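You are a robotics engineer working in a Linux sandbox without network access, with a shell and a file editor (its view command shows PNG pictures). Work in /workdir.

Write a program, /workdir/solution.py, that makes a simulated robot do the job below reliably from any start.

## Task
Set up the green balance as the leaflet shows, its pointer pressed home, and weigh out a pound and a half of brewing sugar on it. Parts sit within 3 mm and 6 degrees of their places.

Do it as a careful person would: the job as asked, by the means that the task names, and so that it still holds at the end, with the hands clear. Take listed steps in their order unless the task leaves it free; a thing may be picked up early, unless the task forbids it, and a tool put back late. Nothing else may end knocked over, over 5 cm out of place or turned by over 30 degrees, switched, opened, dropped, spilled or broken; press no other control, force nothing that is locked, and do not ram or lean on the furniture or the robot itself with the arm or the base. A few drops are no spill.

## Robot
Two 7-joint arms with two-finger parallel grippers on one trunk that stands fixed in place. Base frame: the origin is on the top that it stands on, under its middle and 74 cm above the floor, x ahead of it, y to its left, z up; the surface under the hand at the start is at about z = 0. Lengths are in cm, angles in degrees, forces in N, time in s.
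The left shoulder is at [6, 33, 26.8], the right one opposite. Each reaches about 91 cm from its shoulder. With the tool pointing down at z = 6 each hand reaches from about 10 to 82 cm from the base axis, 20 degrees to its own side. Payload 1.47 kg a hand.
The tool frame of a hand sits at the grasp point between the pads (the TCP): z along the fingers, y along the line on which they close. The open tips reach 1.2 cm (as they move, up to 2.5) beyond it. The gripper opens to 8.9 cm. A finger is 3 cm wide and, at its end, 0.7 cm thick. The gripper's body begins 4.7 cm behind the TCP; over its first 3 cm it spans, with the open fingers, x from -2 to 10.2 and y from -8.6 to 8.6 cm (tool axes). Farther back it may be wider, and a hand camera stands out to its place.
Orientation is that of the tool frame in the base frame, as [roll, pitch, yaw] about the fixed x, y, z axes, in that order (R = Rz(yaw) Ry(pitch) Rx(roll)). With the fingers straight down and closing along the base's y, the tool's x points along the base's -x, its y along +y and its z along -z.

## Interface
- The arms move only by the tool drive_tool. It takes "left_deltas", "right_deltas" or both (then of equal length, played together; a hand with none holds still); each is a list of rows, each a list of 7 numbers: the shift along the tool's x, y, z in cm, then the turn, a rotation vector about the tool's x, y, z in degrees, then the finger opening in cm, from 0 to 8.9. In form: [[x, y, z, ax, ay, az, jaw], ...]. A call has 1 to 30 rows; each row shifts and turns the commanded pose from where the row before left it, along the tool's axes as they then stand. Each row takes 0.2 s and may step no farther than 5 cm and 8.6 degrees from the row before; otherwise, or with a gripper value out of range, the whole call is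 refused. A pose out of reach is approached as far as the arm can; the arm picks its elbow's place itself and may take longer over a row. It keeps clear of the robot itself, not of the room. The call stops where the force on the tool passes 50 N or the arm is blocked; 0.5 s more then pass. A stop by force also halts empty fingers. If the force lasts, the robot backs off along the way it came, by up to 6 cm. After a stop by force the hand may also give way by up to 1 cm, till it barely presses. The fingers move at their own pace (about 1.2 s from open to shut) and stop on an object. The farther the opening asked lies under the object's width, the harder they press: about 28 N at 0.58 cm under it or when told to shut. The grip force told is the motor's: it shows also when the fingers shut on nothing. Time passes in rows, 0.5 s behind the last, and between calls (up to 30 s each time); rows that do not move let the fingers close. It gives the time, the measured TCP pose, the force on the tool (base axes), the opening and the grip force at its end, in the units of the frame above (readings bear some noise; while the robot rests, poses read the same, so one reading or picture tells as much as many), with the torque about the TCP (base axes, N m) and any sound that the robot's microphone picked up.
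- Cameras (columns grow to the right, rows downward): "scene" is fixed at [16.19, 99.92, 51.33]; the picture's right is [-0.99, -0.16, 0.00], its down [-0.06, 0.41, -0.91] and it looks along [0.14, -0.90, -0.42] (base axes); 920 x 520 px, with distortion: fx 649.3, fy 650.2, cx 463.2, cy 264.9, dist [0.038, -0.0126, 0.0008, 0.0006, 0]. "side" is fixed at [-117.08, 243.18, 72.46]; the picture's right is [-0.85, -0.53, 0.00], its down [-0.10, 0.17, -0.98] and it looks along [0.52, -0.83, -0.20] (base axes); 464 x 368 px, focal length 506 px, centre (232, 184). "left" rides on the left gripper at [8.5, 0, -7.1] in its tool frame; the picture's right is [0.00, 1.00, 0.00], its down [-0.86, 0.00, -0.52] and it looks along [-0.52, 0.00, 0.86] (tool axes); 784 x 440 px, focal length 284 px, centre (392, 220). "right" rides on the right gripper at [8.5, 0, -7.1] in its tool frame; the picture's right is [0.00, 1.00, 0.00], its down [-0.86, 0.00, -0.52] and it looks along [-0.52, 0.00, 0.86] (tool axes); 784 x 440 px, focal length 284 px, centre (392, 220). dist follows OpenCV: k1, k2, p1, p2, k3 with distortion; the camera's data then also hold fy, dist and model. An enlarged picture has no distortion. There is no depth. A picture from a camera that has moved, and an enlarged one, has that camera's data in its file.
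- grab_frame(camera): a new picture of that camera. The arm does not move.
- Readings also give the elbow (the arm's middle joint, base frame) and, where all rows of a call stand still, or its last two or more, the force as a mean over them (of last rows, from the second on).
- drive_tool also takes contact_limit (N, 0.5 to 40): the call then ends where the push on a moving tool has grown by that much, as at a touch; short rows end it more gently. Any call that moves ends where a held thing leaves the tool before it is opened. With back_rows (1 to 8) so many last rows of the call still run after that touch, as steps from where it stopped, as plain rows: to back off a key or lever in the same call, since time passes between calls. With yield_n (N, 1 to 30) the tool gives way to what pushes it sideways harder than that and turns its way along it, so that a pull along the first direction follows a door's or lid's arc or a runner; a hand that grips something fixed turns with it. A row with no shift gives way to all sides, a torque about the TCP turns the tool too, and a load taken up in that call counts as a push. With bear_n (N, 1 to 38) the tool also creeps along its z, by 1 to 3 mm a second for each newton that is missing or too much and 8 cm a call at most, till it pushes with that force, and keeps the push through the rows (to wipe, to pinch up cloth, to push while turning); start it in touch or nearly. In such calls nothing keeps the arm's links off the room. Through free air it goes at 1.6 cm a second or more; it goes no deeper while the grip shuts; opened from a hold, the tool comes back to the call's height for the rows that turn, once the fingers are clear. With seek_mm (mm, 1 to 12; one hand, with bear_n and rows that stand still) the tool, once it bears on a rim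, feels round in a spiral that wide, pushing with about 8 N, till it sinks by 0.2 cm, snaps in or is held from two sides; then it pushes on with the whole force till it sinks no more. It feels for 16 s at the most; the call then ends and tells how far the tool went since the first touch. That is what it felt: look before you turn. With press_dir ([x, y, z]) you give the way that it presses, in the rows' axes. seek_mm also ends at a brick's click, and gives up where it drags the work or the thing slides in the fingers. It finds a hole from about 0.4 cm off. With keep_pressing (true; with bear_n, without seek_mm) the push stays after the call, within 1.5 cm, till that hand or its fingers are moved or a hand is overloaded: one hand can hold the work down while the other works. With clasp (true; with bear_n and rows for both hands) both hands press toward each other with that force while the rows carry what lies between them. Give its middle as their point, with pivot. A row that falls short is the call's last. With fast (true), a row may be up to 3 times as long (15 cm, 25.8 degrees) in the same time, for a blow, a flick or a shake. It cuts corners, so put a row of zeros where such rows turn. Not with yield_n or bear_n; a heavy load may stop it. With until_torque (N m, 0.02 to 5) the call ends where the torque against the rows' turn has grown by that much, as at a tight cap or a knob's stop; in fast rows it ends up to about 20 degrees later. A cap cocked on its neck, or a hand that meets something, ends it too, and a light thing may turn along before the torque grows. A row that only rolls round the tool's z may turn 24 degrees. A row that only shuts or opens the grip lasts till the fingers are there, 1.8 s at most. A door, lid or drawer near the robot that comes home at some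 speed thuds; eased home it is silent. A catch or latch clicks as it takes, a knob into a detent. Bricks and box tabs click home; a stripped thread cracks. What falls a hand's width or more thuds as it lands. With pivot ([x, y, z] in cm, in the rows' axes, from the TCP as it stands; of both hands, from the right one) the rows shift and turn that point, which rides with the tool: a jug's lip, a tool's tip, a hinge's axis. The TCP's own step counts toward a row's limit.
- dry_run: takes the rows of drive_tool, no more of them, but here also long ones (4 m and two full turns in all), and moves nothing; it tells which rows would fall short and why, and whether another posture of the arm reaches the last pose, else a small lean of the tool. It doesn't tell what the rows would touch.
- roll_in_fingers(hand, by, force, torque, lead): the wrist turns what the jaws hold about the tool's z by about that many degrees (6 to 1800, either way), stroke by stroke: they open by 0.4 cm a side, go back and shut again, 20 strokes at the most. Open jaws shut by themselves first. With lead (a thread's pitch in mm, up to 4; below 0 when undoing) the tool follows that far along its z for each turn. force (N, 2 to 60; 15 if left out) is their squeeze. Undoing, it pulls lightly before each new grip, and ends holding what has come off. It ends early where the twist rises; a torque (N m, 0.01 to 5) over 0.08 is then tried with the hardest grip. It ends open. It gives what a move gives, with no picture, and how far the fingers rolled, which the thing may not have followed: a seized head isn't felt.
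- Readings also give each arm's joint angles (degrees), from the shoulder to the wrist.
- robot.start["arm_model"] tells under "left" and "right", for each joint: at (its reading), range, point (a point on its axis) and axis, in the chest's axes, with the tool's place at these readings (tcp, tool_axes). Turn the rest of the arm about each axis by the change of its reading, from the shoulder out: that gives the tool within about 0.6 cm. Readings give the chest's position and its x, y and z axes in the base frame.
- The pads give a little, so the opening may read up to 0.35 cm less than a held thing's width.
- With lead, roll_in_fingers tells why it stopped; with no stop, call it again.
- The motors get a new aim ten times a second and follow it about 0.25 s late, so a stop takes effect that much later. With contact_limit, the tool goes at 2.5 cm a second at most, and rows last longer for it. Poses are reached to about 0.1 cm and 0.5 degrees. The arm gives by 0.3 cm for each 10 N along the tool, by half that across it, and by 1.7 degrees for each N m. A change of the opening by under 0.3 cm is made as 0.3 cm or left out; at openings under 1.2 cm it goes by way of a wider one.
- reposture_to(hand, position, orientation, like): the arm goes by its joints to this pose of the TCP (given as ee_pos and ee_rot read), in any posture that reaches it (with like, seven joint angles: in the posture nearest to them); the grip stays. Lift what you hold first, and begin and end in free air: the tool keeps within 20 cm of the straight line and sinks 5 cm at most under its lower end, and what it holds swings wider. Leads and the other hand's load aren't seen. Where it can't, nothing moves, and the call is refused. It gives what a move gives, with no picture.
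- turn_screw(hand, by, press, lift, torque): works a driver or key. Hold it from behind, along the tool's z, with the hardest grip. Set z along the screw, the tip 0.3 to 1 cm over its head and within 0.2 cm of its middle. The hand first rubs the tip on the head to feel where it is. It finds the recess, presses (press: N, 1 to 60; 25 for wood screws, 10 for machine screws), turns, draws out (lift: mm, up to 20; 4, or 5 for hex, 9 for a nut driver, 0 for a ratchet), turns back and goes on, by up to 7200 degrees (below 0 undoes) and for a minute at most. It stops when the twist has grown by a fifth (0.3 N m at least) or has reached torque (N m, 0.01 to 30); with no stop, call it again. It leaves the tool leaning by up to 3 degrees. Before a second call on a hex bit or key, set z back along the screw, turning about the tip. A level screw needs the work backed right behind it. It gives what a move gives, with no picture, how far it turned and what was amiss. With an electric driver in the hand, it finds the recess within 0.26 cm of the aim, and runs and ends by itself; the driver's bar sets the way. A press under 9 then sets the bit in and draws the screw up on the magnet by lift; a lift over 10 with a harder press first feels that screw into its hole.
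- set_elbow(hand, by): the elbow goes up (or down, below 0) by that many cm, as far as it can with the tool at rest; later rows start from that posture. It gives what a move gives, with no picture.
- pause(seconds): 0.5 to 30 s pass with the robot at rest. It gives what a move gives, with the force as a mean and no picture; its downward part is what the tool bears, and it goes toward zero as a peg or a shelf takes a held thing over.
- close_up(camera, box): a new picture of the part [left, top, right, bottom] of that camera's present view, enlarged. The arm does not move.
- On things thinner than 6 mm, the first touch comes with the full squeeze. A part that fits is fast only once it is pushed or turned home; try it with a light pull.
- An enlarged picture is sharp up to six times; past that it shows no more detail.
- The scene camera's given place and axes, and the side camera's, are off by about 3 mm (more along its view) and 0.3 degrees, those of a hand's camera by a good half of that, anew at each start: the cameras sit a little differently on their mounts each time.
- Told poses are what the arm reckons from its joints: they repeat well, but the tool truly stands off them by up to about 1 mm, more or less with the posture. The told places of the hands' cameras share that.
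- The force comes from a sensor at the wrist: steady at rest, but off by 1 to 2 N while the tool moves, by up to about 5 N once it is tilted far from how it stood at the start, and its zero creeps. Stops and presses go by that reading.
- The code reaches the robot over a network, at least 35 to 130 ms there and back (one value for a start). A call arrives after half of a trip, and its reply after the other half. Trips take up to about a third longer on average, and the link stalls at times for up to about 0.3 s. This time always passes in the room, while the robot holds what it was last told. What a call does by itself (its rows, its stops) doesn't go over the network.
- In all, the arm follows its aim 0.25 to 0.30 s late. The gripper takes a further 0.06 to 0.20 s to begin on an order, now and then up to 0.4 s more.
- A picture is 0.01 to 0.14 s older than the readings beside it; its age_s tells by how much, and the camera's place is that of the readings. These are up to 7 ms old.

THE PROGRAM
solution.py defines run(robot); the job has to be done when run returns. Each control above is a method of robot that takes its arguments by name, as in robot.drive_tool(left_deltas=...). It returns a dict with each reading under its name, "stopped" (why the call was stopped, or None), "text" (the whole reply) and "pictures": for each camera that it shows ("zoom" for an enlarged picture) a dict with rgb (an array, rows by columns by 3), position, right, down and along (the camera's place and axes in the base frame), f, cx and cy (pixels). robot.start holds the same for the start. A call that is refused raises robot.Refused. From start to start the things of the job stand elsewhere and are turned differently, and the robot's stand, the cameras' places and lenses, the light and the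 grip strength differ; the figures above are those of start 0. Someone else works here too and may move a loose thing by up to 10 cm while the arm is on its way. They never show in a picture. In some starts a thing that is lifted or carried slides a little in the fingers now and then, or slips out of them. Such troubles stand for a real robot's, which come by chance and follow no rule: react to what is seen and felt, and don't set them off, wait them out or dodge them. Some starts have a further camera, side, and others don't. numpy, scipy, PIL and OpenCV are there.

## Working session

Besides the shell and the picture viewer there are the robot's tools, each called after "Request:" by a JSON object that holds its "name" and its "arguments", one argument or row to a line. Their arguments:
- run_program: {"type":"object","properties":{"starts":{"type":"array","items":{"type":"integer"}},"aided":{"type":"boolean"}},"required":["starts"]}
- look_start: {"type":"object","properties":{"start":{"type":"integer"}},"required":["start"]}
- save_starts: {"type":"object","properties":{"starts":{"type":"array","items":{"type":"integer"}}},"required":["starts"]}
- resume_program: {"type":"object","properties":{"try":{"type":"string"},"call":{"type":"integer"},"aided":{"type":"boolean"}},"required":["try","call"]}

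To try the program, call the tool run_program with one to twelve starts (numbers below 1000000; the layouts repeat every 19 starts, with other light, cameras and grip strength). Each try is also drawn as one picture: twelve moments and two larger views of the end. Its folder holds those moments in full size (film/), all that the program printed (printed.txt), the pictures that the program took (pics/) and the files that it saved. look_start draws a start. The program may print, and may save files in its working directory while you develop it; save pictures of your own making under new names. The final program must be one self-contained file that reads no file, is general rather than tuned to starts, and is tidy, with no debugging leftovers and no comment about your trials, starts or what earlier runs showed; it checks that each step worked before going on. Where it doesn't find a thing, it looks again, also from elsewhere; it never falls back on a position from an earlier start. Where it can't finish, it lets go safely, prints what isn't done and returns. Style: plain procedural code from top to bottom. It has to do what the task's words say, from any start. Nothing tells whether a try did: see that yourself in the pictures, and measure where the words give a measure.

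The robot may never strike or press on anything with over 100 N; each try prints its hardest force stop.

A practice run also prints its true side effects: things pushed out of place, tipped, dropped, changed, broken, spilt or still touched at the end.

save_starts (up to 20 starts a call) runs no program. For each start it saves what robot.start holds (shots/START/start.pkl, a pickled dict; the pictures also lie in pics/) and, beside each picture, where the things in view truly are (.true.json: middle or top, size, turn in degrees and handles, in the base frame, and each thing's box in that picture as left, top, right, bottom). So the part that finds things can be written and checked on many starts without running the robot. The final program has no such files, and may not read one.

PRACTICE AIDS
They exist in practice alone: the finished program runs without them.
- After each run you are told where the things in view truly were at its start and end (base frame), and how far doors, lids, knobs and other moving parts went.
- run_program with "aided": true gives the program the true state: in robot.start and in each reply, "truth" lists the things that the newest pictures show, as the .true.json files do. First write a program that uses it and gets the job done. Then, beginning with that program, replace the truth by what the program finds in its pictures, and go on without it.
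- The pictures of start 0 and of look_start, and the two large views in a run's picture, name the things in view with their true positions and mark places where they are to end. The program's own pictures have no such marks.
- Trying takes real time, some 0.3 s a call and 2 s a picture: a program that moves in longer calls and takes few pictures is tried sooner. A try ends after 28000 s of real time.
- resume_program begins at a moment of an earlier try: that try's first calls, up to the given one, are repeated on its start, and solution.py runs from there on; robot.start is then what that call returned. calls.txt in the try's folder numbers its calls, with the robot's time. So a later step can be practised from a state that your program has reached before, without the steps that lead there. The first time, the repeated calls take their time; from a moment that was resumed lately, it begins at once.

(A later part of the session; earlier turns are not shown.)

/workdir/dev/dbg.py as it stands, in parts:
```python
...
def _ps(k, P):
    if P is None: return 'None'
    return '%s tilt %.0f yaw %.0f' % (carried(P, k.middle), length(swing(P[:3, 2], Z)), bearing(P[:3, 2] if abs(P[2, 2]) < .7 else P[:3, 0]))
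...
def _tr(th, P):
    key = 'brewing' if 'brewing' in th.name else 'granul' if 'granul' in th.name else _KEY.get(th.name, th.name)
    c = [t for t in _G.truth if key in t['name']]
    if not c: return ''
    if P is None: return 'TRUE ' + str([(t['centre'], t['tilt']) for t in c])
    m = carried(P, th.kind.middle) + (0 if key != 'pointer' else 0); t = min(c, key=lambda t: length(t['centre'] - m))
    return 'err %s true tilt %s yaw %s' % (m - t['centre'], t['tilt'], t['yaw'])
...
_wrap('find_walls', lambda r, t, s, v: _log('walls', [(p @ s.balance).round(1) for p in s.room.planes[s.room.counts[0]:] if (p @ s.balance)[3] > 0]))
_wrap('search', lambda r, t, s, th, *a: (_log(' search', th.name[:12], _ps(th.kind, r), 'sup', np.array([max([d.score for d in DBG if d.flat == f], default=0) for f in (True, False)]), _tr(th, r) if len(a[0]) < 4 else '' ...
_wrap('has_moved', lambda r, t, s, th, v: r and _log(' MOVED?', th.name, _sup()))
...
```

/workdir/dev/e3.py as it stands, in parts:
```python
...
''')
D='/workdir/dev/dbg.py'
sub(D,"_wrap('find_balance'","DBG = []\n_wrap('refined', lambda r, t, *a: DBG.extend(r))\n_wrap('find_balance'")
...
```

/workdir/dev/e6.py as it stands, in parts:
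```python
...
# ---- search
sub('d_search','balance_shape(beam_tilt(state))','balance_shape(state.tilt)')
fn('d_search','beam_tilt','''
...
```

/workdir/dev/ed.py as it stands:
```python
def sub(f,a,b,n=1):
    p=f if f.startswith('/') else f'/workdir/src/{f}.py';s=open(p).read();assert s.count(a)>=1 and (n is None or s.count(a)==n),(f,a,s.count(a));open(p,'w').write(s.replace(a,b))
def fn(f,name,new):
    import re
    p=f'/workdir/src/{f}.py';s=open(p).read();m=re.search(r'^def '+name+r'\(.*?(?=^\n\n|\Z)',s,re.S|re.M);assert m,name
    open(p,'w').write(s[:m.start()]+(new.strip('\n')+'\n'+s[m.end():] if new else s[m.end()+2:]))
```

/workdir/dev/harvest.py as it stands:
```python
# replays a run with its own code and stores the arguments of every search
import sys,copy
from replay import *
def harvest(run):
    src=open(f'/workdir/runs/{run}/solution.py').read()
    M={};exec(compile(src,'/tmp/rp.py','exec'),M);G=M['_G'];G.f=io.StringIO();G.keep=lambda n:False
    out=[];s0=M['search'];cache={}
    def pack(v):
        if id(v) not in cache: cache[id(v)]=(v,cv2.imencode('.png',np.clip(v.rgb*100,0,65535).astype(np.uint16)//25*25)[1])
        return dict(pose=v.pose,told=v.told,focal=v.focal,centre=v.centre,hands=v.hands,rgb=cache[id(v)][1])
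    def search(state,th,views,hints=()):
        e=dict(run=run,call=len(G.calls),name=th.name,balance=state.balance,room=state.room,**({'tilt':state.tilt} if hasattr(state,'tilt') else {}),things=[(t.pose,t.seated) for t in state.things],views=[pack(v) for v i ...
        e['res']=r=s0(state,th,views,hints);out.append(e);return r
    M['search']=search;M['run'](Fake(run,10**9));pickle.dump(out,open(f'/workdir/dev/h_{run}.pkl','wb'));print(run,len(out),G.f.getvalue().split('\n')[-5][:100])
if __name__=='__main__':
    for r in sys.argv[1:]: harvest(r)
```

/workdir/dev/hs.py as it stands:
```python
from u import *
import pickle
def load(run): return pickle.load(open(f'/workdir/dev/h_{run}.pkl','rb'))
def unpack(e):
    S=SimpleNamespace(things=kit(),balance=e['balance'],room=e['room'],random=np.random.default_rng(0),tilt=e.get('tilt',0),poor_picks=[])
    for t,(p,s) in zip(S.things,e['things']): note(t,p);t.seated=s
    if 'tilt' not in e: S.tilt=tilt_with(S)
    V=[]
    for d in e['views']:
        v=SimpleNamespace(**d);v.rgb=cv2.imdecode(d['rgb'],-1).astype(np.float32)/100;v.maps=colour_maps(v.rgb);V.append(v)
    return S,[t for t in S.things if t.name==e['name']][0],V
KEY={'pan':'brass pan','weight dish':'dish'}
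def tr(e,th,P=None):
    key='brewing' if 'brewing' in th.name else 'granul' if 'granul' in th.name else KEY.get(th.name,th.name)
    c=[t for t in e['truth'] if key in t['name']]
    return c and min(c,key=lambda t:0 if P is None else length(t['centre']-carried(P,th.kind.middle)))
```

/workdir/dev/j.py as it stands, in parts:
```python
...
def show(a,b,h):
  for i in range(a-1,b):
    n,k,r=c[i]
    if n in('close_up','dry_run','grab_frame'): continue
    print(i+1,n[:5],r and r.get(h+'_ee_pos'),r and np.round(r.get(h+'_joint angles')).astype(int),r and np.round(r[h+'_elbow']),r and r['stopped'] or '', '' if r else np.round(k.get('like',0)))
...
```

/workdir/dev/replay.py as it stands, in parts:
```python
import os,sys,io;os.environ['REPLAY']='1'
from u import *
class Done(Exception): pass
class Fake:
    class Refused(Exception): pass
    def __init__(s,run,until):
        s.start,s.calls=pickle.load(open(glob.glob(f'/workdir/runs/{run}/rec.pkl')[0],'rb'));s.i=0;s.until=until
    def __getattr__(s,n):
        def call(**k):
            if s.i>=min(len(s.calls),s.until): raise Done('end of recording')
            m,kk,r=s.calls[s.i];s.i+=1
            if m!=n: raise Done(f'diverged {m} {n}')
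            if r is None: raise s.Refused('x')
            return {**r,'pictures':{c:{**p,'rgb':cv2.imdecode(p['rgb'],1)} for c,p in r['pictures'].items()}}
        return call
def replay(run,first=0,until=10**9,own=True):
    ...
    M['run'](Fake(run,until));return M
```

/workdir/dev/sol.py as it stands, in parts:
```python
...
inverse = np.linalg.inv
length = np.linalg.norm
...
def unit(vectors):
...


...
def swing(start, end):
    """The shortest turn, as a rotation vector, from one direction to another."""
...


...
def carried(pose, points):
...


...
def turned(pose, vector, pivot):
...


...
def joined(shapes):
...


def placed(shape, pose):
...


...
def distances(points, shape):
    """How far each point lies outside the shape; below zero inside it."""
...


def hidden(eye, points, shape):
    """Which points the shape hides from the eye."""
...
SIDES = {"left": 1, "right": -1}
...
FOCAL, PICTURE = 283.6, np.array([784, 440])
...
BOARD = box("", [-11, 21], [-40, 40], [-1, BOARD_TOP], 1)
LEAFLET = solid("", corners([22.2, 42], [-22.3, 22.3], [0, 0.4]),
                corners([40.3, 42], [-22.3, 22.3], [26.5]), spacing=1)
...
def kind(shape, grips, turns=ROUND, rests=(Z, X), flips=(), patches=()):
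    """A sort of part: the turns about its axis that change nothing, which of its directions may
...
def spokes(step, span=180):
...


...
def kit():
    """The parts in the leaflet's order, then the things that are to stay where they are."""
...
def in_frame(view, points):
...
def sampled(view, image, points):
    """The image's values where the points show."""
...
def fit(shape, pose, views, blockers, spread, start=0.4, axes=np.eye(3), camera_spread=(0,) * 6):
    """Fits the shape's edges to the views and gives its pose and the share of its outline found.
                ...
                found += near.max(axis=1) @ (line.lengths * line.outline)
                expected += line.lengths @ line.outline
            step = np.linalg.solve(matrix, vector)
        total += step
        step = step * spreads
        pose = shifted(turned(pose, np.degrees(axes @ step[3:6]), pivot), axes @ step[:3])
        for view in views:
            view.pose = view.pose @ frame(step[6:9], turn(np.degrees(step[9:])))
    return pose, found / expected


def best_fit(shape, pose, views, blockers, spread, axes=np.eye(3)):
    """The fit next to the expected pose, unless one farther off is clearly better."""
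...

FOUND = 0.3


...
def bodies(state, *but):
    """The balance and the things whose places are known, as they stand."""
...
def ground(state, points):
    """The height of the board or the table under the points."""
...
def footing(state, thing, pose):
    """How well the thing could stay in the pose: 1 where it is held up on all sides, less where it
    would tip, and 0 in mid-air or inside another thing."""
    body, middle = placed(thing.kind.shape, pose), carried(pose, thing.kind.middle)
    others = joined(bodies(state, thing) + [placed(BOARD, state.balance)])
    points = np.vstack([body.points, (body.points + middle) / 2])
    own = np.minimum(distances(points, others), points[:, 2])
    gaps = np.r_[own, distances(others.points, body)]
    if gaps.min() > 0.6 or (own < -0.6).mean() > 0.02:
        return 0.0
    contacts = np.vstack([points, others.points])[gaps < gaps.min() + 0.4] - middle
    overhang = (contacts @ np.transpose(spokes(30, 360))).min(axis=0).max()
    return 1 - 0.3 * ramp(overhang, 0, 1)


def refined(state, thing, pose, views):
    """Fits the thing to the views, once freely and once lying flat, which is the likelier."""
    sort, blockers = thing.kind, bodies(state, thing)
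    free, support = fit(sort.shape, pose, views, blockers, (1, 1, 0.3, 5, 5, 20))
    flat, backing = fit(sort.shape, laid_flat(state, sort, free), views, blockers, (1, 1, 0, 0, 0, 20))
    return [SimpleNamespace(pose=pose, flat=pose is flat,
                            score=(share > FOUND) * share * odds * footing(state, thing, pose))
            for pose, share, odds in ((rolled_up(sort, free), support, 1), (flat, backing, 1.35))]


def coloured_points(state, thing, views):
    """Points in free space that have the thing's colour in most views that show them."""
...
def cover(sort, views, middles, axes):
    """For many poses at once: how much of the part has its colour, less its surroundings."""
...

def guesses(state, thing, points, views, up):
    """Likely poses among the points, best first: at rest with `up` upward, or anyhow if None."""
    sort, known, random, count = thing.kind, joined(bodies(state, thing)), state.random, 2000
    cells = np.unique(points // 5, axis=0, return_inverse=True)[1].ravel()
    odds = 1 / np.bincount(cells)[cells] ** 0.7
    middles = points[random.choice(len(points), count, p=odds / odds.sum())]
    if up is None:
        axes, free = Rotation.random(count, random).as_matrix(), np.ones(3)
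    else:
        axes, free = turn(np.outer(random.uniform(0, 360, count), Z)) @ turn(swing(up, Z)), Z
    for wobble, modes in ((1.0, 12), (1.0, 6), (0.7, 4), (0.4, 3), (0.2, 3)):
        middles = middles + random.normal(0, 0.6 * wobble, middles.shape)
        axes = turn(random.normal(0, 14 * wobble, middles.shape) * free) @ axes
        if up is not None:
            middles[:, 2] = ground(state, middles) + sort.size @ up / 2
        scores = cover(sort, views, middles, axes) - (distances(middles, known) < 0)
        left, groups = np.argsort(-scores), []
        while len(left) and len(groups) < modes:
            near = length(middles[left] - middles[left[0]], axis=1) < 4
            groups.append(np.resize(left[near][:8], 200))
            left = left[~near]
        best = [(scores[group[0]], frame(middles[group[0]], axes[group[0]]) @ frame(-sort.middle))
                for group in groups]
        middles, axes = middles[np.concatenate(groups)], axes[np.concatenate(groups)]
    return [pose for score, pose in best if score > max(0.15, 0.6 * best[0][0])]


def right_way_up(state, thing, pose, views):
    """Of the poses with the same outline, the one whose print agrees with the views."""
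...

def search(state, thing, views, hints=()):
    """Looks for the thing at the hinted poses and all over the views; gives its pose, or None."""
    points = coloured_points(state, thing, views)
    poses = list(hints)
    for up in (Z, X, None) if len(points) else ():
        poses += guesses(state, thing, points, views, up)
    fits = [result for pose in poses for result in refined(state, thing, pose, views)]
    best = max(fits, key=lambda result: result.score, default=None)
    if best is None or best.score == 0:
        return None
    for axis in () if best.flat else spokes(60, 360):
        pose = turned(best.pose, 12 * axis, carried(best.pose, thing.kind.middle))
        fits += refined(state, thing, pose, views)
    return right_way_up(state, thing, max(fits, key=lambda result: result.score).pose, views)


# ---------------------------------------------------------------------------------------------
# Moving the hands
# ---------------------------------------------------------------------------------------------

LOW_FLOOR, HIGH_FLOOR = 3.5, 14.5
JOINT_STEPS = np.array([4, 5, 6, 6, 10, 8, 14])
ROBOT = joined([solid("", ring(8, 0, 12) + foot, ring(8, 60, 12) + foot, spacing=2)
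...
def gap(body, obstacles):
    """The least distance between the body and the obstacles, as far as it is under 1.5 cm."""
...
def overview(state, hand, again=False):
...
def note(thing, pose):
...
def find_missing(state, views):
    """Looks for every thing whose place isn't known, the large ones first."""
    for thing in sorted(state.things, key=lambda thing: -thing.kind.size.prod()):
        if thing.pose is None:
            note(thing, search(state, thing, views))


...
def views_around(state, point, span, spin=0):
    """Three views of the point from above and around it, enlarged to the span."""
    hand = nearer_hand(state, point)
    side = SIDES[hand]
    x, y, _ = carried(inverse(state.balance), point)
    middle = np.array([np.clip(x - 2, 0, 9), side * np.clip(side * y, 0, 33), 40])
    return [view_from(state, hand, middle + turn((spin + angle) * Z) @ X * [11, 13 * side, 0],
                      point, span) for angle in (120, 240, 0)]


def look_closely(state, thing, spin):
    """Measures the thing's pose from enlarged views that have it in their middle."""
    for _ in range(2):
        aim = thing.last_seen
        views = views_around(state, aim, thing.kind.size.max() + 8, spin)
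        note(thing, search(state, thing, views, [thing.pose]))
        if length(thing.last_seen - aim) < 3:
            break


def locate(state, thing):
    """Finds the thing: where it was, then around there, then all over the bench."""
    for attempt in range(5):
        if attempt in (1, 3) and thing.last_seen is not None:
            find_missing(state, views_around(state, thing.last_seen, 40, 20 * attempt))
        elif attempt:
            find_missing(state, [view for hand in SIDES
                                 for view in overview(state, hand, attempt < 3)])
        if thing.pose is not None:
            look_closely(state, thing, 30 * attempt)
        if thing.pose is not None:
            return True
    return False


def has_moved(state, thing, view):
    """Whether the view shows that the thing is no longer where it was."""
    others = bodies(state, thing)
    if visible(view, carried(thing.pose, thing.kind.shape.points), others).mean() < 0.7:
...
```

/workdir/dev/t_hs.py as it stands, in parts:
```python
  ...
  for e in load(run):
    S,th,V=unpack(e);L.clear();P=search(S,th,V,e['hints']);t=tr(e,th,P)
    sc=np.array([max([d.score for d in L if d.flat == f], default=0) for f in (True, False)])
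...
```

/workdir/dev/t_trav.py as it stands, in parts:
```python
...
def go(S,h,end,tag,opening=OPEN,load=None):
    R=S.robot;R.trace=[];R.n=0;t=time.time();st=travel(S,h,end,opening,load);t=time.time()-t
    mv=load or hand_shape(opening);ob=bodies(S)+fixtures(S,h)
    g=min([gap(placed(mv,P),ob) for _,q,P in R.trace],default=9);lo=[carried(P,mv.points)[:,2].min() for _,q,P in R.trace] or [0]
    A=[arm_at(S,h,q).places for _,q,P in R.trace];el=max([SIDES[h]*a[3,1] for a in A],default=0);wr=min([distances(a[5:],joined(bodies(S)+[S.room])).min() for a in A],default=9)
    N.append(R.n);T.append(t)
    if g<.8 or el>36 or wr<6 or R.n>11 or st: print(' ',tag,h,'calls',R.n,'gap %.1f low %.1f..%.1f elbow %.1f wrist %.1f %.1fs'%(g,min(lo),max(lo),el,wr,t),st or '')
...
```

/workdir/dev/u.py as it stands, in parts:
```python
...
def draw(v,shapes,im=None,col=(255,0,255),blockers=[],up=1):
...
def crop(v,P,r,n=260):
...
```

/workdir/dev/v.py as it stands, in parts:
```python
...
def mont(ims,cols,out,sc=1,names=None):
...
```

View /workdir/pics/m1.png

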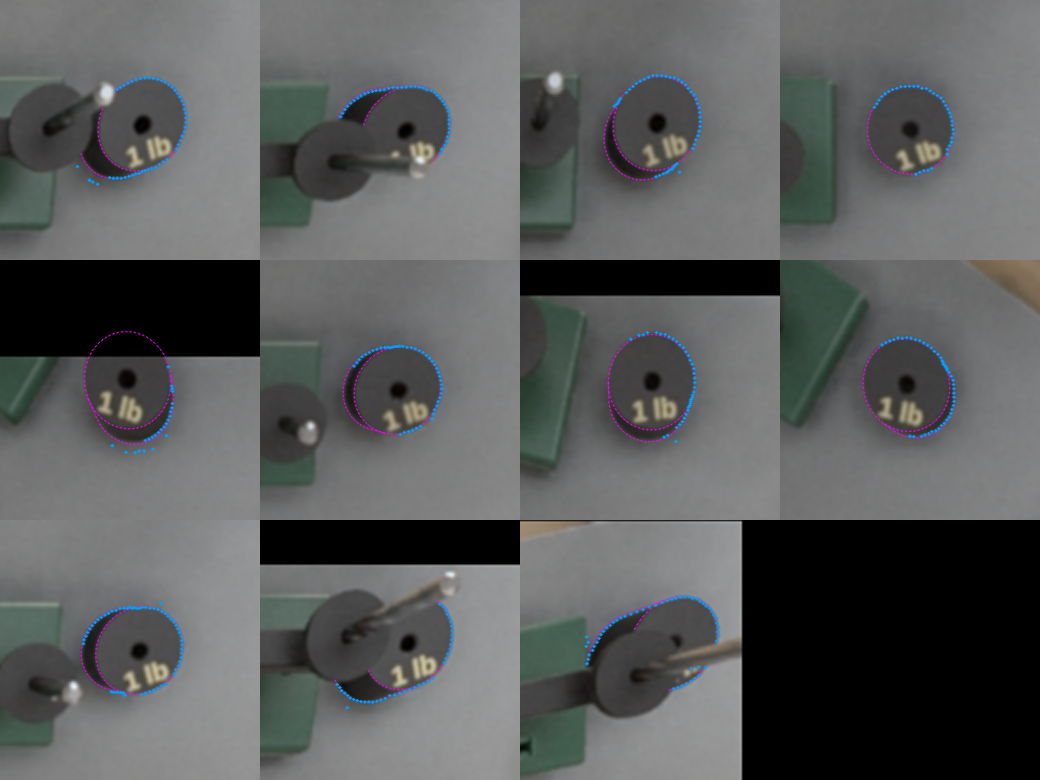

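```bash
cd /workdir/dev; python - <<'EOF'
s=open('t_trav.py').read()
s=s.replace("    N.append(R.n)","    if g<.5:\n        G=np.array([[gap(placed(mv,P),[o]) for o in ob] for _,q,P in R.trace]);i,j=np.unravel_index(G.argmin(),G.shape);tag+=' at %d/%d obst %d/%d'%(i,len(G),j,len(ob))\n    N.append(R.n)")
open('t_trav.py','w').write(s)
EOF
timeout 570 python t_trav.py 15 4 6 7 2>&1 | grep obst
```

```text
  pan carry at 2/91 obst 0/14 right calls 15 gap -0.1 low 5.7..16.0 elbow 34.5 wrist 13.6 0.4s 
  pointer carry at 83/95 obst 12/14 left calls 16 gap -0.4 low 6.4..17.3 elbow 35.0 wrist 9.1 0.5s 
  pointer away at 8/51 obst 13/15 left calls 9 gap 0.1 low 15.4..25.2 elbow 34.4 wrist 13.9 0.4s 
  pointer carry at 59/60 obst 12/14 right calls 10 gap 0.3 low 4.9..17.0 elbow 31.7 wrist 9.3 0.4s 
  pointer away at 9/38 obst 13/15 right calls 7 gap 0.3 low 11.7..24.5 elbow 33.4 wrist 12.3 0.5s 
  pointer carry at 42/58 obst 11/13 left calls 9 gap -0.4 low 6.8..17.4 elbow 35.0 wrist 12.3 0.4s 
  pointer away at 11/60 obst 12/14 left calls 11 gap 0.1 low 14.5..24.8 elbow 34.3 wrist 14.0 0.4s 
```

```bash
cd /workdir/dev; (python harvest.py 012_start53 2>&1 | tail -1) & (python harvest.py 012_start56 2>&1 | tail -1); wait; ls -la h_*.pkl; python - <<'EOF'
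from hs import *
E=[e for e in load('013_start56') if 'one-pound' in e['name']]
for e in E[:2]:
    S,th,V=unpack(e);pts=coloured_points(S,th,V);print(len(pts))
    m=np.array([[28.83,23.84,2.15]]);print('true cover',cover(th.kind,V,m,np.eye(3)[None]),(length(pts-m,axis=1)<3).sum())
    for up in (Z,X,None):
        print([(carried(p,th.kind.middle).round(),cover(th.kind,V,carried(p,th.kind.middle)[None],p[None,:3,:3]).round(2)) for p in guesses(S,th,pts,V,up)])
mont([(v.maps['dark']*255).astype(np.uint8) for v in V[:6]],2,'m1.png',.7)
for e in load('012_start53'):
    if e['name']=='pan': print(e['call'],len(e['views']),e['res'] is not None,[ (t['centre'],t['tilt'],t['yaw']) for t in e['truth'] if 'brass pan' in t['name']])
EOF
```

```text
012_start53 25 [624] == pan False t=1044
012_start56 53 [1574] == third pack of brewing sugar False t=2448
-rw-r--r-- 1 agent agent  41636891 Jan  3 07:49 h_011_start43.pkl
-rw-r--r-- 1 agent agent  47766337 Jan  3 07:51 h_011_start44.pkl
-rw-r--r-- 1 agent agent  45272247 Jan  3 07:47 h_011_start49.pkl
-rw-r--r-- 1 agent agent  68382765 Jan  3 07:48 h_011_start51.pkl
-rw-r--r-- 1 agent agent  59935548 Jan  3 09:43 h_012_start53.pkl
-rw-r--r-- 1 agent agent 148471284 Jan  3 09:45 h_012_start56.pkl
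-rw-r--r-- 1 agent agent  85498965 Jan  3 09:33 h_013_start56.pkl
11086
true cover [0.41] 259
[(array([27., 39.,  2.]), array([0.72])), (array([47., 24.,  2.]), array([0.62])), (array([29., 24.,  2.]), array([0.53]))]
[(array([27., 38.,  4.]), array([0.61])), (array([47., 24.,  4.]), array([0.55])), (array([28., 24.,  4.]), array([0.51]))]
[(array([26., 39.,  2.]), array([0.72])), (array([30., 16.,  8.]), array([0.62])), (array([47., 24.,  1.]), array([0.62]))]
9971
true cover [0.44] 256
[(array([29., 24.,  2.]), array([0.51])), (array([ 32., -11.,   2.]), array([0.46])), (array([27., 37.,  2.]), array([0.46]))]
[(array([27., 38.,  4.]), array([0.61])), (array([47., 24.,  4.]), array([0.52])), (array([30., 21.,  4.]), array([0.49]))]
[(array([27., 38.,  3.]), array([0.68])), (array([47., 24.,  1.]), array([0.61])), (array([30., 15.,  9.]), array([0.61]))]
85 6 True [([18.4, -2.8, 2.2], 9, -8.0)]
454 3 True [([18.4, -2.8, 2.2], 9, -8.0)]
480 3 True [([12.5, 1.6, 2.0], 3, -31.0)]
490 3 True [([12.5, 1.6, 2.0], 3, -31.0)]
506 3 True [([12.5, 1.6, 2.0], 3, -31.0)]
522 3 True [([12.5, 1.6, 2.0], 3, -31.0)]
555 3 False [([25.7, 10.6, 9.6], 50, -63.0)]
584 6 False [([25.7, 10.6, 9.6], 50, -63.0)]
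595 3 False [([25.7, 10.6, 9.6], 50, -63.0)]
624 6 False [([25.7, 10.6, 9.6], 50, -63.0)]
```

View /workdir/pics/m1.png

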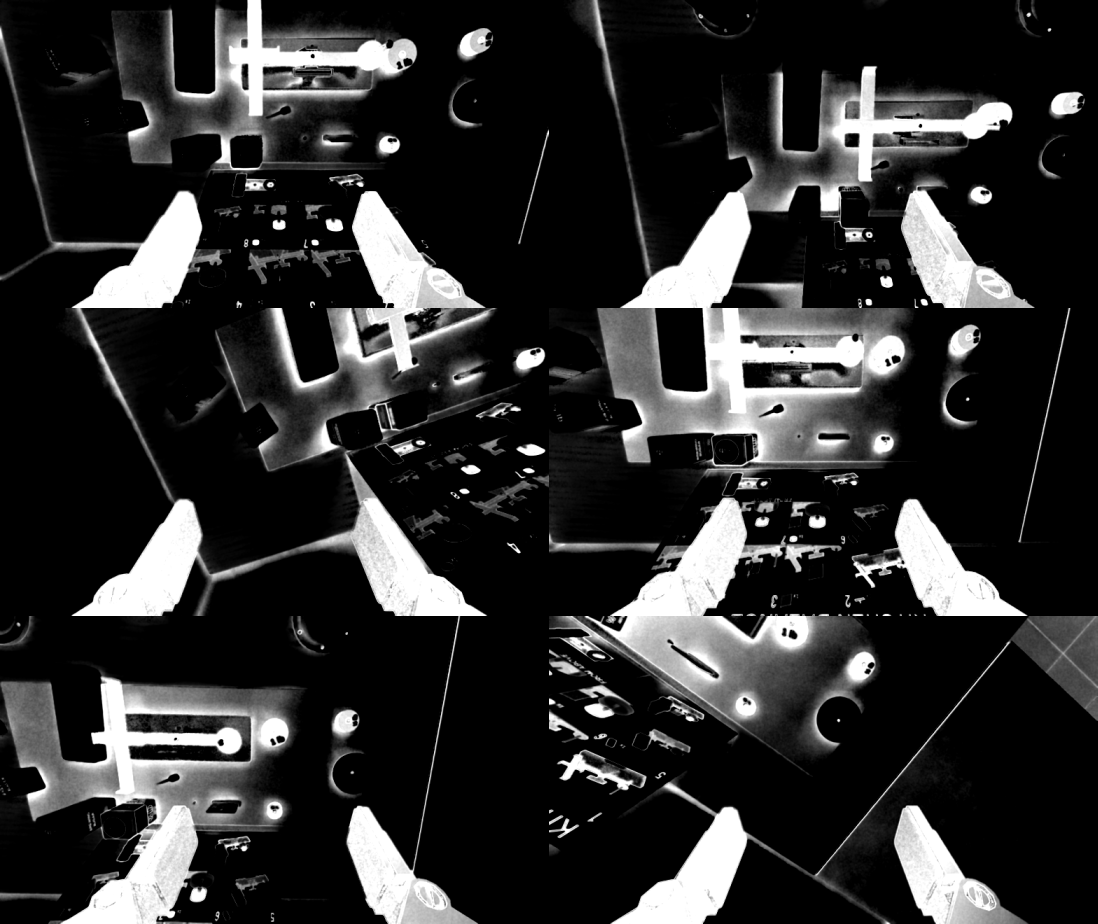

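```bash
cd /workdir/dev; python - <<'EOF'
from hs import *
E=[e for e in load('012_start53') if e['name']=='pan' and e['call']>550]
ims=[]
for e in (E[0],E[2]):
    S,th,V=unpack(e);pts=coloured_points(S,th,V);print(len(pts),S.tilt,[t['centre'] for t in e['truth'] if 'spike' in t['name']])
    G=guesses(S,th,pts,V,None);p=G[0]
    for q in G:
        f,s=fit(th.kind.shape,q,V,bodies(S,th),(1,1,1,15,15,15),.8);print(carried(q,th.kind.middle),cover(th.kind,V,carried(q,th.kind.middle)[None],q[None,:3,:3]),carried(f,th.kind.middle),length(swing(f[:3,2],Z)),s,footing(S,th,f))
    ims+=[draw(crop(v,[25.7,10.6,9.6],16,380),[placed(th.kind.shape,p)]) for v in V]
mont(ims,3,'m1.png')
EOF
```

```text
4023 1 [[30.5, 20.0, 8.1]]
[26.54  8.13 13.39] [0.68] [26.49  9.01 11.53] 77.45967018324093 0.18549894771317535 0.7
[28.73 14.34 12.56] [0.68] [28.87 13.91 10.43] 148.6014649485467 0.21686604217953806 0.9863692848748699
[24.58  7.45  8.9 ] [0.67] [24.84  9.62  5.14] 135.97086209237068 0.40346176248187887 0.0
3815 1 [[30.5, 20.0, 8.1]]
[26.04 11.55  8.07] [0.68] [26.71 11.31  7.85] 127.94556006150599 0.38884111307802255 0.7
[24.15  7.52  6.43] [0.62] [25.88 10.1   9.39] 51.635258369964156 0.5067039058078264 1.0
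[25.75 11.66  3.71] [0.61] [26.6  11.49  7.74] 145.43023799752004 0.3335917170882791 0.7
```

View /workdir/pics/m1.png

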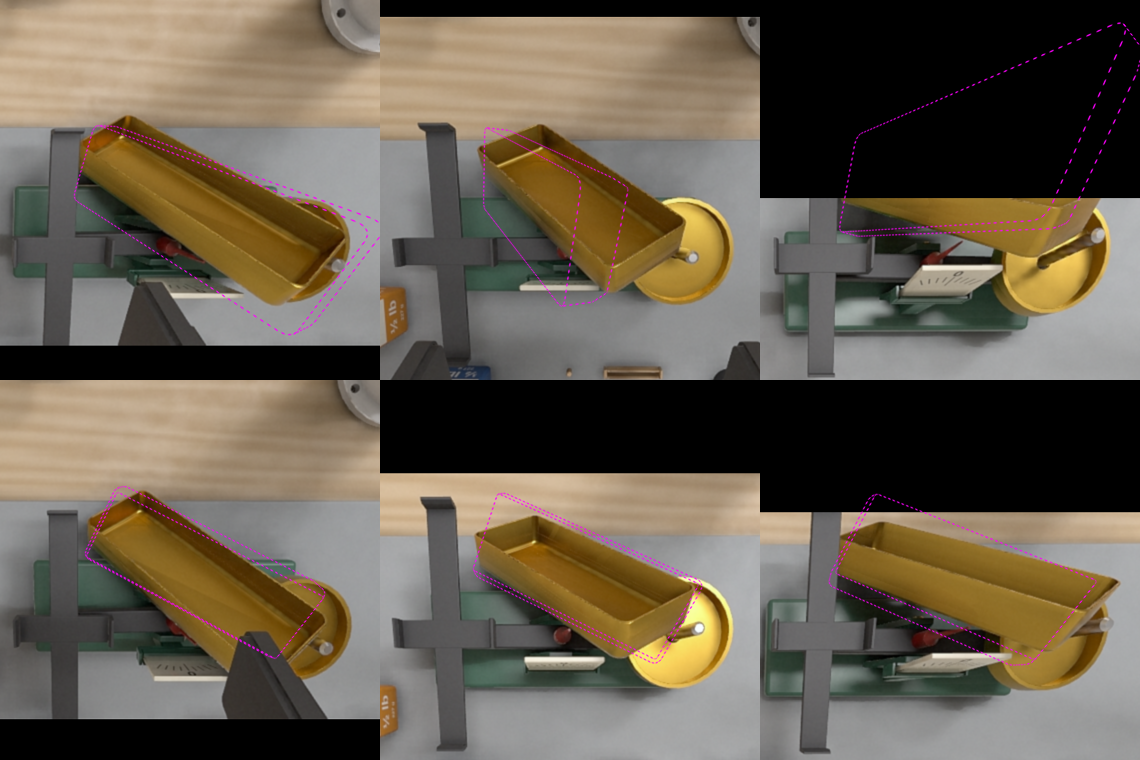

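```bash
cd /workdir/dev; cat > mkhard.py <<'EOF'
# builds hard.pkl: (entry, name, true pose or middle)
from hs import *
C=[]
for run in ['011_start43','011_start44','011_start49','011_start51','012_start53','012_start56','013_start56']:
    seen=set()
    for e in load(run):
        if run=='012_start56' and e['call']>700: break
        S,th0,V=unpack(e)
        if run=='012_start53' and e['name']=='pan' and e['call']>550: C.append((e,'pan',np.array([25.9,10.2,9.5])));continue
        if run=='013_start56' and e['name'][:3]=='one' and e['call']<101: C.append((e,e['name'],np.array([28.83,23.84,2.15])));continue
        if e['res'] is None: continue
        e=dict(e,things=[(e['res'] if t is th0 else t.pose,t.seated) for t in S.things])
        for th in S.things:
            if th.seated and sum(in_frame(v,carried(th.pose,th.kind.shape.points)).mean()>.95 for v in V)>=3 and th.name not in seen:
                seen.add(th.name);C.append((e,th.name,th.last_seen))
pickle.dump(C,open('hard.pkl','wb'));print([(c[0]['run'][-2:],c[0]['call'],c[1][:7]) for c in C])
EOF
python mkhard.py; cat > t_hard.py <<'EOF'
from hs import *
L=[];r0=sol.refined
def rf(*a):
    r=r0(*a);L.extend(r);return r
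sol.refined=rf
C=pickle.load(open('hard.pkl','rb'));ok=0;t0=time.time();seed=int(sys.argv[1]);out=[]
for i,(e,name,m) in enumerate(C):
    S,_,V=unpack(e);S.random=np.random.default_rng(seed);th=[t for t in S.things if t.name==name][0];P0=th.pose;th.pose=None;th.seated=False
    L.clear();P=search(S,th,V);sc=max([d.score for d in L],default=0)
    if isinstance(P,tuple): P=P[0]
    d=99 if P is None else length(carried(P,th.kind.middle)-m);ok+=d<.7
    if d>=.7: out.append('%d:%s d%.0f s%.2f/%.2f'%(i,name[:7],d,sc,-1 if P0 is None else max(r.score for r in r0(S,th,P0,V))))
print(ok,'of',len(C),'%.1fs each'%((time.time()-t0)/len(C)),' | '.join(out))
EOF
python t_hard.py 0 & sleep 2; python t_hard.py 1; wait
```

```text
[('44', 179, 'scale p'), ('53', 506, 'pointer'), ('53', 555, 'pan'), ('53', 584, 'pan'), ('53', 595, 'pan'), ('53', 624, 'pan'), ('56', 417, 'scale p'), ('56', 417, 'pointer'), ('56', 74, 'one-pou'), ('56', 100, 'one-pou')]
4 of 10 6.4s each 0:scale p d20 s0.32/0.53 | 2:pan d99 s0.00/-1.00 | 4:pan d99 s0.00/-1.00 | 5:pan d99 s0.00/-1.00 | 6:scale p d38 s0.35/0.93 | 8:one-pou d99 s0.00/-1.00
6 of 10 6.8s each 0:scale p d27 s0.43/0.53 | 2:pan d99 s0.00/-1.00 | 4:pan d3 s0.35/-1.00 | 5:pan d99 s0.00/-1.00
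```

```bash
cd /workdir/dev; python - <<'EOF'
s=open('harvest.py').read()
s=s.replace("    M['search']=search;","""    e0,v0,last=M['seat_error'],M['views_around'],[]
    def va(*a):
        last[:]=v0(*a);return list(last)
    def se(state,th):
        r=e0(state,th)
        seats.append(dict(run=run,call=len(G.calls),name=th.name,balance=state.balance,room=state.room,**({'tilt':state.tilt} if hasattr(state,'tilt') else {}),things=[(t.pose,t.seated) for t in state.things],views=[pack(v) for v in last],hints=[],truth=G.truth,res=th.pose,err=r));cache.clear();return r
    M['views_around']=va;M['seat_error']=se;seats=[]
    M['search']=search;""").replace("print(run,len(out)","pickle.dump(seats,open(f'/workdir/dev/h_s{run}.pkl','wb'));print(run,len(out)")
open('harvest.py','w').write(s)
s=open('mkhard.py').read()
s=s.replace("pickle.dump(C","""for run in ['s012_start50','s012_start55','s013_start53','s012_start39']:
    for e in load(run)[:9]:
        if e['err']<1: C.append((e,e['name'],carried(e['res'],[t for t in kit() if t.name==e['name']][0].kind.middle)))
pickle.dump(C""")
open('mkhard.py','w').write(s)
EOF
(python harvest.py 012_start50; python harvest.py 013_start53) 2>&1 | tail -2 & (python harvest.py 012_start55; python harvest.py 012_start39) 2>&1 | tail -2; wait; python mkhard.py | wc -c
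```

```text
The balance is set up and the sugar weighed out.
012_start39 24 [758]  seat_error 0.16 0.39 0.34 0.46 0.64 0.64 [-0.01 -0.04  0.06] [30.5   4.64 10.21] tilt 1 yaw -
The balance is set up and the sugar weighed out.
013_start53 25 [1010]  seat_error pointer 0.15 0.44 0.42 0.57 0.66 0.66 [-0.04  0.    0.06] [30.81  9.93 10.21] til
1048
```

```bash
cd /workdir/dev; python t_hard.py 0 & sleep 2; python t_hard.py 1; wait
```

```text
22 of 45 6.3s each 0:scale p d27 s0.43/0.53 | 2:pan d99 s0.00/-1.00 | 4:pan d3 s0.35/-1.00 | 5:pan d99 s0.00/-1.00 | 12:weight  d1 s0.72/0.73 | 13:pan d1 s0.60/0.63 | 15:half-po d1 s0.43/0.47 | 18:third p d99 s0.00/0.64 | 21:weight  d1 s0.72/0.73 | 24:half-po d21 s0.42/0.47 | 25:first p d99 s0.00/0.52 | 26:second  d13 s0.33/0.53 | 27:third p d99 s0.00/0.60 | 29:pointer d99 s0.00/0.68 | 30:weight  d1 s0.75/0.74 | 34:first p d99 s0.00/0.58 | 35:second  d1 s0.32/0.56 | 36:third p d99 s0.00/0.62 | 39:weight  d1 s0.66/0.64 | 40:pan d1 s0.53/0.64 | 42:half-po d21 s0.48/0.48 | 43:first p d99 s0.00/0.44 | 44:second  d99 s0.00/0.47
23 of 45 6.4s each 0:scale p d20 s0.32/0.53 | 2:pan d99 s0.00/-1.00 | 4:pan d99 s0.00/-1.00 | 5:pan d99 s0.00/-1.00 | 6:scale p d38 s0.35/0.93 | 8:one-pou d99 s0.00/-1.00 | 11:pointer d99 s0.00/0.72 | 13:pan d1 s0.61/0.63 | 17:second  d3 s0.37/0.53 | 18:third p d99 s0.00/0.64 | 21:weight  d1 s0.72/0.73 | 22:pan d1 s0.57/0.61 | 25:first p d99 s0.00/0.52 | 26:second  d1 s0.43/0.53 | 27:third p d99 s0.00/0.60 | 30:weight  d1 s0.74/0.74 | 31:pan d1 s0.59/0.63 | 35:second  d1 s0.33/0.56 | 36:third p d99 s0.00/0.62 | 39:weight  d1 s0.65/0.64 | 43:first p d99 s0.00/0.44 | 44:second  d99 s0.00/0.47
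```

```bash
cd /workdir/dev; python - <<'EOF'
from ed import *
fn('d_search','cover','''
def unexplained(state, thing, view):
    """The map of the thing's colour, less where known things of that colour show."""
    grid = np.mgrid[1.5:PICTURE[1]:4, 1.5:PICTURE[0]:4][::-1].transpose(1, 2, 0)
    rays = np.dstack([(grid - view.centre) / view.focal, np.ones(grid.shape[:2])]).reshape(-1, 3)
    far, known = carried(view.pose, 200 * rays), np.zeros(len(rays), np.float32)
    for body in bodies(state, thing):
        if thing.kind.colour in body.colours:
            known += hidden(view.pose[:3, 3], far, body)
    known = cv2.resize(known.reshape(grid.shape[:2]), tuple(PICTURE))
    return view.maps[thing.kind.colour] * (known == 0)


def cover(sort, views, maps, middles, axes, margin):
    """For many poses at once: how much more of the part's colour shows inside its outline than
    at a margin outside."""
    picks = np.linspace(0, len(sort.shape.points) - 1, 90).astype(int)
    edge, faces = sort.shape.points[picks] - sort.middle, sort.shape.faces[picks]
    inner = edge * np.resize([0.9, 0.8, 0.5], (90, 1))
    outer = edge + np.resize([margin, margin / 2], (90, 1)) * unit(faces.sum(axis=1))
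    inner, outer = (middles[:, None] + points @ axes.transpose(0, 2, 1) for points in (inner, outer))
    gains, counts, totals = 0.0, 0, 0
    for view, own in zip(views, maps):
        eyes = np.einsum("nk,nkj->nj", view.pose[:3, 3] - middles, axes)
        facing = [eyes @ faces[:, side].T > (faces[:, side] * edge).sum(axis=1) for side in (0, 1)]
        outline = facing[0] != facing[1]
        framed = outline & in_frame(view, outer)
        inside = sampled(view, (own + view.maps[sort.colour]) / 2, inner)
        gains = gains + ((inside - sampled(view, own, outer)) * framed).sum(axis=1)
        counts, totals = counts + framed.sum(axis=1), totals + outline.sum(axis=1)
    return gains / np.maximum(counts, 2.5 * totals / len(views) + 1)
''')
sub('d_search','def guesses(state, thing, points, views, up):','def guesses(state, thing, points, views, maps, up):')
sub('d_search','scores = cover(sort, views, middles, axes) - (distances(middles, known) < 0)','scores = cover(sort, views, maps, middles, axes, 0.5 + wobble)\n        scores -= distances(middles, known) < 0.2 * sort.size.min()')
sub('d_search','((1.0, 12), (1.0, 6), (0.7, 4), (0.4, 3), (0.2, 3))','((1.0, 16), (1.2, 10), (1.0, 8), (0.7, 6), (0.5, 5), (0.35, 4), (0.2, 4))')
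sub('d_search','np.resize(left[near][:8], 200)','np.resize(left[near][:8], 120)')
sub('d_search','poses += guesses(state, thing, points, views, up)','poses += guesses(state, thing, points, views, maps, up)')
sub('d_search','    poses = list(hints)\n','    poses, maps = list(hints), [unexplained(state, thing, view) for view in views]\n')
sub('d_search','free, support = fit(sort.shape, pose, views, blockers, (1, 1, 0.3, 5, 5, 20))','free, support = best_fit(sort.shape, pose, views, blockers, (1, 1, 0.6, 10, 10, 20))')
sub('d_search','others = joined(bodies(state, thing) + [placed(BOARD, state.balance)])','others = joined(bodies(state, thing) + [placed(joined([BOARD, LEAFLET]), state.balance)])')
EOF
python t_hard.py 0 & sleep 2; python t_hard.py 1; wait
```

```text
27 of 45 10.3s each 0:scale p d8 s0.52/0.54 | 3:pan d99 s0.00/-1.00 | 8:one-pou d15 s0.30/-1.00 | 15:half-po d14 s0.43/0.47 | 22:pan d1 s0.57/0.61 | 23:one-pou d18 s0.49/0.61 | 24:half-po d20 s0.41/0.48 | 25:first p d10 s0.48/0.52 | 26:second  d5 s0.35/0.54 | 27:third p d1 s0.40/0.61 | 29:pointer d4 s0.73/0.68 | 32:one-pou d19 s0.47/0.63 | 35:second  d5 s0.32/0.55 | 36:third p d99 s0.00/0.61 | 39:weight  d1 s0.66/0.65 | 42:half-po d14 s0.35/0.48 | 43:first p d99 s0.00/0.48 | 44:second  d99 s0.00/0.47
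28 of 45 10.4s each 2:pan d4 s0.37/-1.00 | 3:pan d4 s0.28/-1.00 | 8:one-pou d15 s0.31/-1.00 | 13:pan d1 s0.61/0.64 | 15:half-po d14 s0.43/0.47 | 18:third p d2 s0.40/0.64 | 23:one-pou d19 s0.50/0.61 | 24:half-po d20 s0.41/0.48 | 25:first p d99 s0.00/0.52 | 26:second  d5 s0.32/0.54 | 29:pointer d4 s0.73/0.68 | 32:one-pou d19 s0.48/0.63 | 33:half-po d22 s0.44/0.49 | 36:third p d2 s0.42/0.61 | 39:weight  d1 s0.66/0.65 | 42:half-po d14 s0.35/0.48 | 44:second  d5 s0.32/0.47
```

```bash
cd /workdir/dev; cat > t_hv.py <<'EOF'
from hs import *
C=pickle.load(open('hard.pkl','rb'));ims=[]
for i in map(int,sys.argv[1:]):
    e,name,m=C[i];S,_,V=unpack(e);th=[t for t in S.things if t.name==name][0];P0=th.pose;th.pose=None;th.seated=False
    P=search(S,th,V);P=getattr(P,'pose',P);k=th.kind;maps=[unexplained(S,th,v) for v in V]
    cv=lambda P:None if P is None else cover(k,V,maps,carried(P,k.middle)[None],P[None,:3,:3],.7).round(2)
    pts=coloured_points(S,th,V)
    print(i,name,'true',m,cv(P0),'pts',len(pts),(length(pts-m,axis=1)<3).sum(),'found',P is not None and carried(P,k.middle),cv(P),[(carried(g,k.middle).round(),cv(g)) for g in guesses(S,th,pts,V,maps,None)][:2])
    for v in V[:3]:
        im=draw(v,[placed(k.shape,P)] if P is not None else [])
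        ims.append(draw(v,[placed(k.shape,P0)] if P0 is not None else [],im,(0,255,0)))
mont(ims,3,'m1.png',.5)
EOF
python t_hv.py 23 24 25 26 29 36
```

```text
23 one-pound weight true [30.49 20.21  9.94] [0.48] pts 2514 219 found [24.24  4.09  3.81] [0.3] [(array([29., 21., 12.]), array([0.47])), (array([39.,  5.,  7.]), array([0.45]))]
24 half-pound weight true [30.46 20.29 12.16] [0.46] pts 2486 146 found [24.5   3.47  3.21] [0.35] [(array([24.,  5.,  3.]), array([0.51])), (array([30., 21., 13.]), array([0.49]))]
25 first pack of brewing sugar true [36.58  0.1  15.79] [0.29] pts 271 40 found [31.74 -0.65  6.8 ] [-0.01] [(array([37.,  0., 12.]), array([0.47])), (array([36.,  1., 16.]), array([0.33]))]
26 second pack of brewing sugar true [30.43  0.36 15.79] [0.36] pts 691 133 found [26.97  0.28 11.76] [0.26] [(array([30., -1., 17.]), array([0.48])), (array([30., -0., 13.]), array([0.45]))]
29 pointer true [30.82 10.   10.24] [0.85] pts 16 16 found [30.83  9.98  6.27] [0.51] [(array([31., 10., 10.]), array([0.82]))]
36 third pack of brewing sugar true [24.79  0.03 15.11] [0.27] pts 689 131 found False None [(array([25., -1., 16.]), array([0.5])), (array([26., -1., 12.]), array([0.44]))]
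```

View /workdir/pics/m1.png

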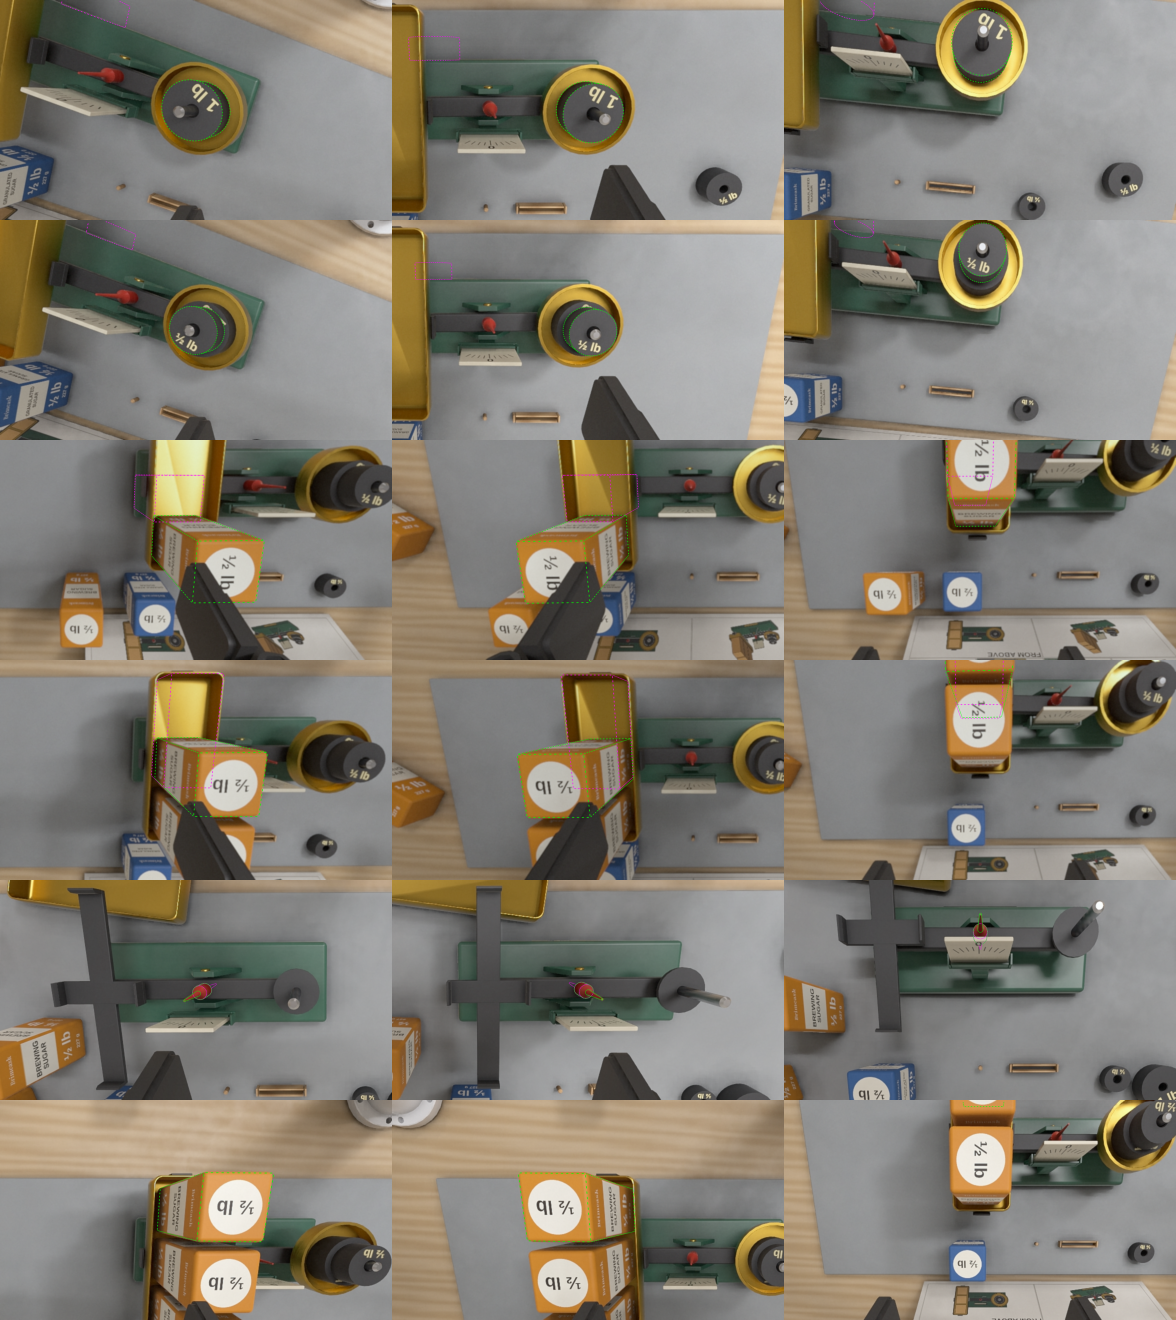

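```bash
cd /workdir/dev; python - <<'EOF'
from ed import *
sub('c_vision','    return pose, found / expected\n','    return pose, found / max(expected, 0.75 * min(len(views), 3) * np.ptp(shape.points, axis=0).sum())\n')
sub('d_search','''            middles[:, 2] = ground(state, middles) + sort.size @ up / 2
''','''            resting = ground(state, middles) + sort.size @ up / 2
            middles[:, 2] = np.where(middles[:, 2] < resting + 1.3, resting, middles[:, 2])
''')
fn('d_search','search','''
def search(state, thing, views, hints=()):
    """Looks for the thing at the hinted poses and, unless it is surely there, all over the views;
    gives the best fit, whose pose is None if there is none."""
    def best_of(fits, poses):
        return max(fits + [result for pose in poses for result in refined(state, thing, pose, views)],
                   key=lambda result: result.score)

    best = best_of([SimpleNamespace(pose=None, flat=True, score=0.0)], hints)
    if best.score < SURE:
        points = coloured_points(state, thing, views)
        maps = [unexplained(state, thing, view) for view in views]
        for up in (Z, X, None, None):
            if len(points) and best.score < SURE:
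                best = best_of([best], guesses(state, thing, points, views, maps, up))
    if not best.flat:
        middle = carried(best.pose, thing.kind.middle)
        best = best_of([best], [turned(best.pose, 12 * axis, middle) for axis in spokes(60, 360)])
    if best.pose is not None:
        best.pose = right_way_up(state, thing, best.pose, views)
    return best
''')
sub('d_search','FOUND = 0.3\n','FOUND, LIKELY, SURE = 0.3, 0.5, 0.75\n')
sub('f_look','note(thing, search(state, thing, views))','note(thing, search(state, thing, views).pose)')
sub('f_look','''    x, y, _ = carried(inverse(state.balance), point)
    middle = np.array([np.clip(x - 2, 0, 9), side * np.clip(side * y, 0, 33), 40])''','''    x, y, z = carried(inverse(state.balance), point)
    middle = np.r_[np.clip(x - 2, -2, 9), side * np.clip(side * y, 0, 33), max(40, 31 + 1.2 * z)]''')
fn('f_look','look_closely','''
def look_closely(state, thing, spin):
    """Measures the thing's pose from enlarged views that have it in their middle; gives the fit."""
    for _ in range(2):
        aim = thing.last_seen
        views = views_around(state, aim, thing.kind.size.max() + 8, spin)
        best = search(state, thing, views, [thing.pose])
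        note(thing, best.pose)
        if length(thing.last_seen - aim) < 3:
            break
    return best
''')
fn('f_look','locate','''
def locate(state, thing):
    """Finds the thing: where it was, then around there, then all over the bench. A doubtful find
    is taken only if no better one turns up."""
    finds, spot = [], thing.last_seen
    for attempt in range(5):
        if attempt:
            thing.pose = None
            find_missing(state, views_around(state, spot, 40, 20 * attempt)
                         if attempt % 2 and spot is not None else
                         [view for hand in SIDES for view in overview(state, hand, attempt < 3)])
        if thing.pose is not None:
            finds.append(look_closely(state, thing, 30 * attempt))
            if finds[-1].score > LIKELY:
                break
    note(thing, max(finds, key=lambda find: find.score).pose if finds else None)
    return thing.pose is not None
''')
sub('/workdir/dev/t_hard.py','if isinstance(P,tuple): P=P[0]','P=P.pose')
sub('/workdir/dev/t_hs.py',"P=search(S,th,V,e['hints'])","P=search(S,th,V,e['hints']).pose;e['res']=getattr(e['res'],'pose',e['res'])")
sub('/workdir/dev/dbg.py',"_ps(th.kind, r), 'sup'","_ps(th.kind, r.pose), 'sup'")
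sub('/workdir/dev/dbg.py',"_tr(th, r) if","_tr(th, r.pose) if")
sub('/workdir/dev/harvest.py',"e['res']=r=s0(state,th,views,hints);","r=s0(state,th,views,hints);e['res']=getattr(r,'pose',r);")
EOF
python t_hard.py 0 & sleep 2; python t_hard.py 1; wait
```

```text
43 of 45 12.3s each 3:pan d99 s0.00/-1.00 | 8:one-pou d15 s0.31/-1.00
43 of 45 12.5s each 3:pan d4 s0.28/-1.00 | 8:one-pou d15 s0.31/-1.00
```

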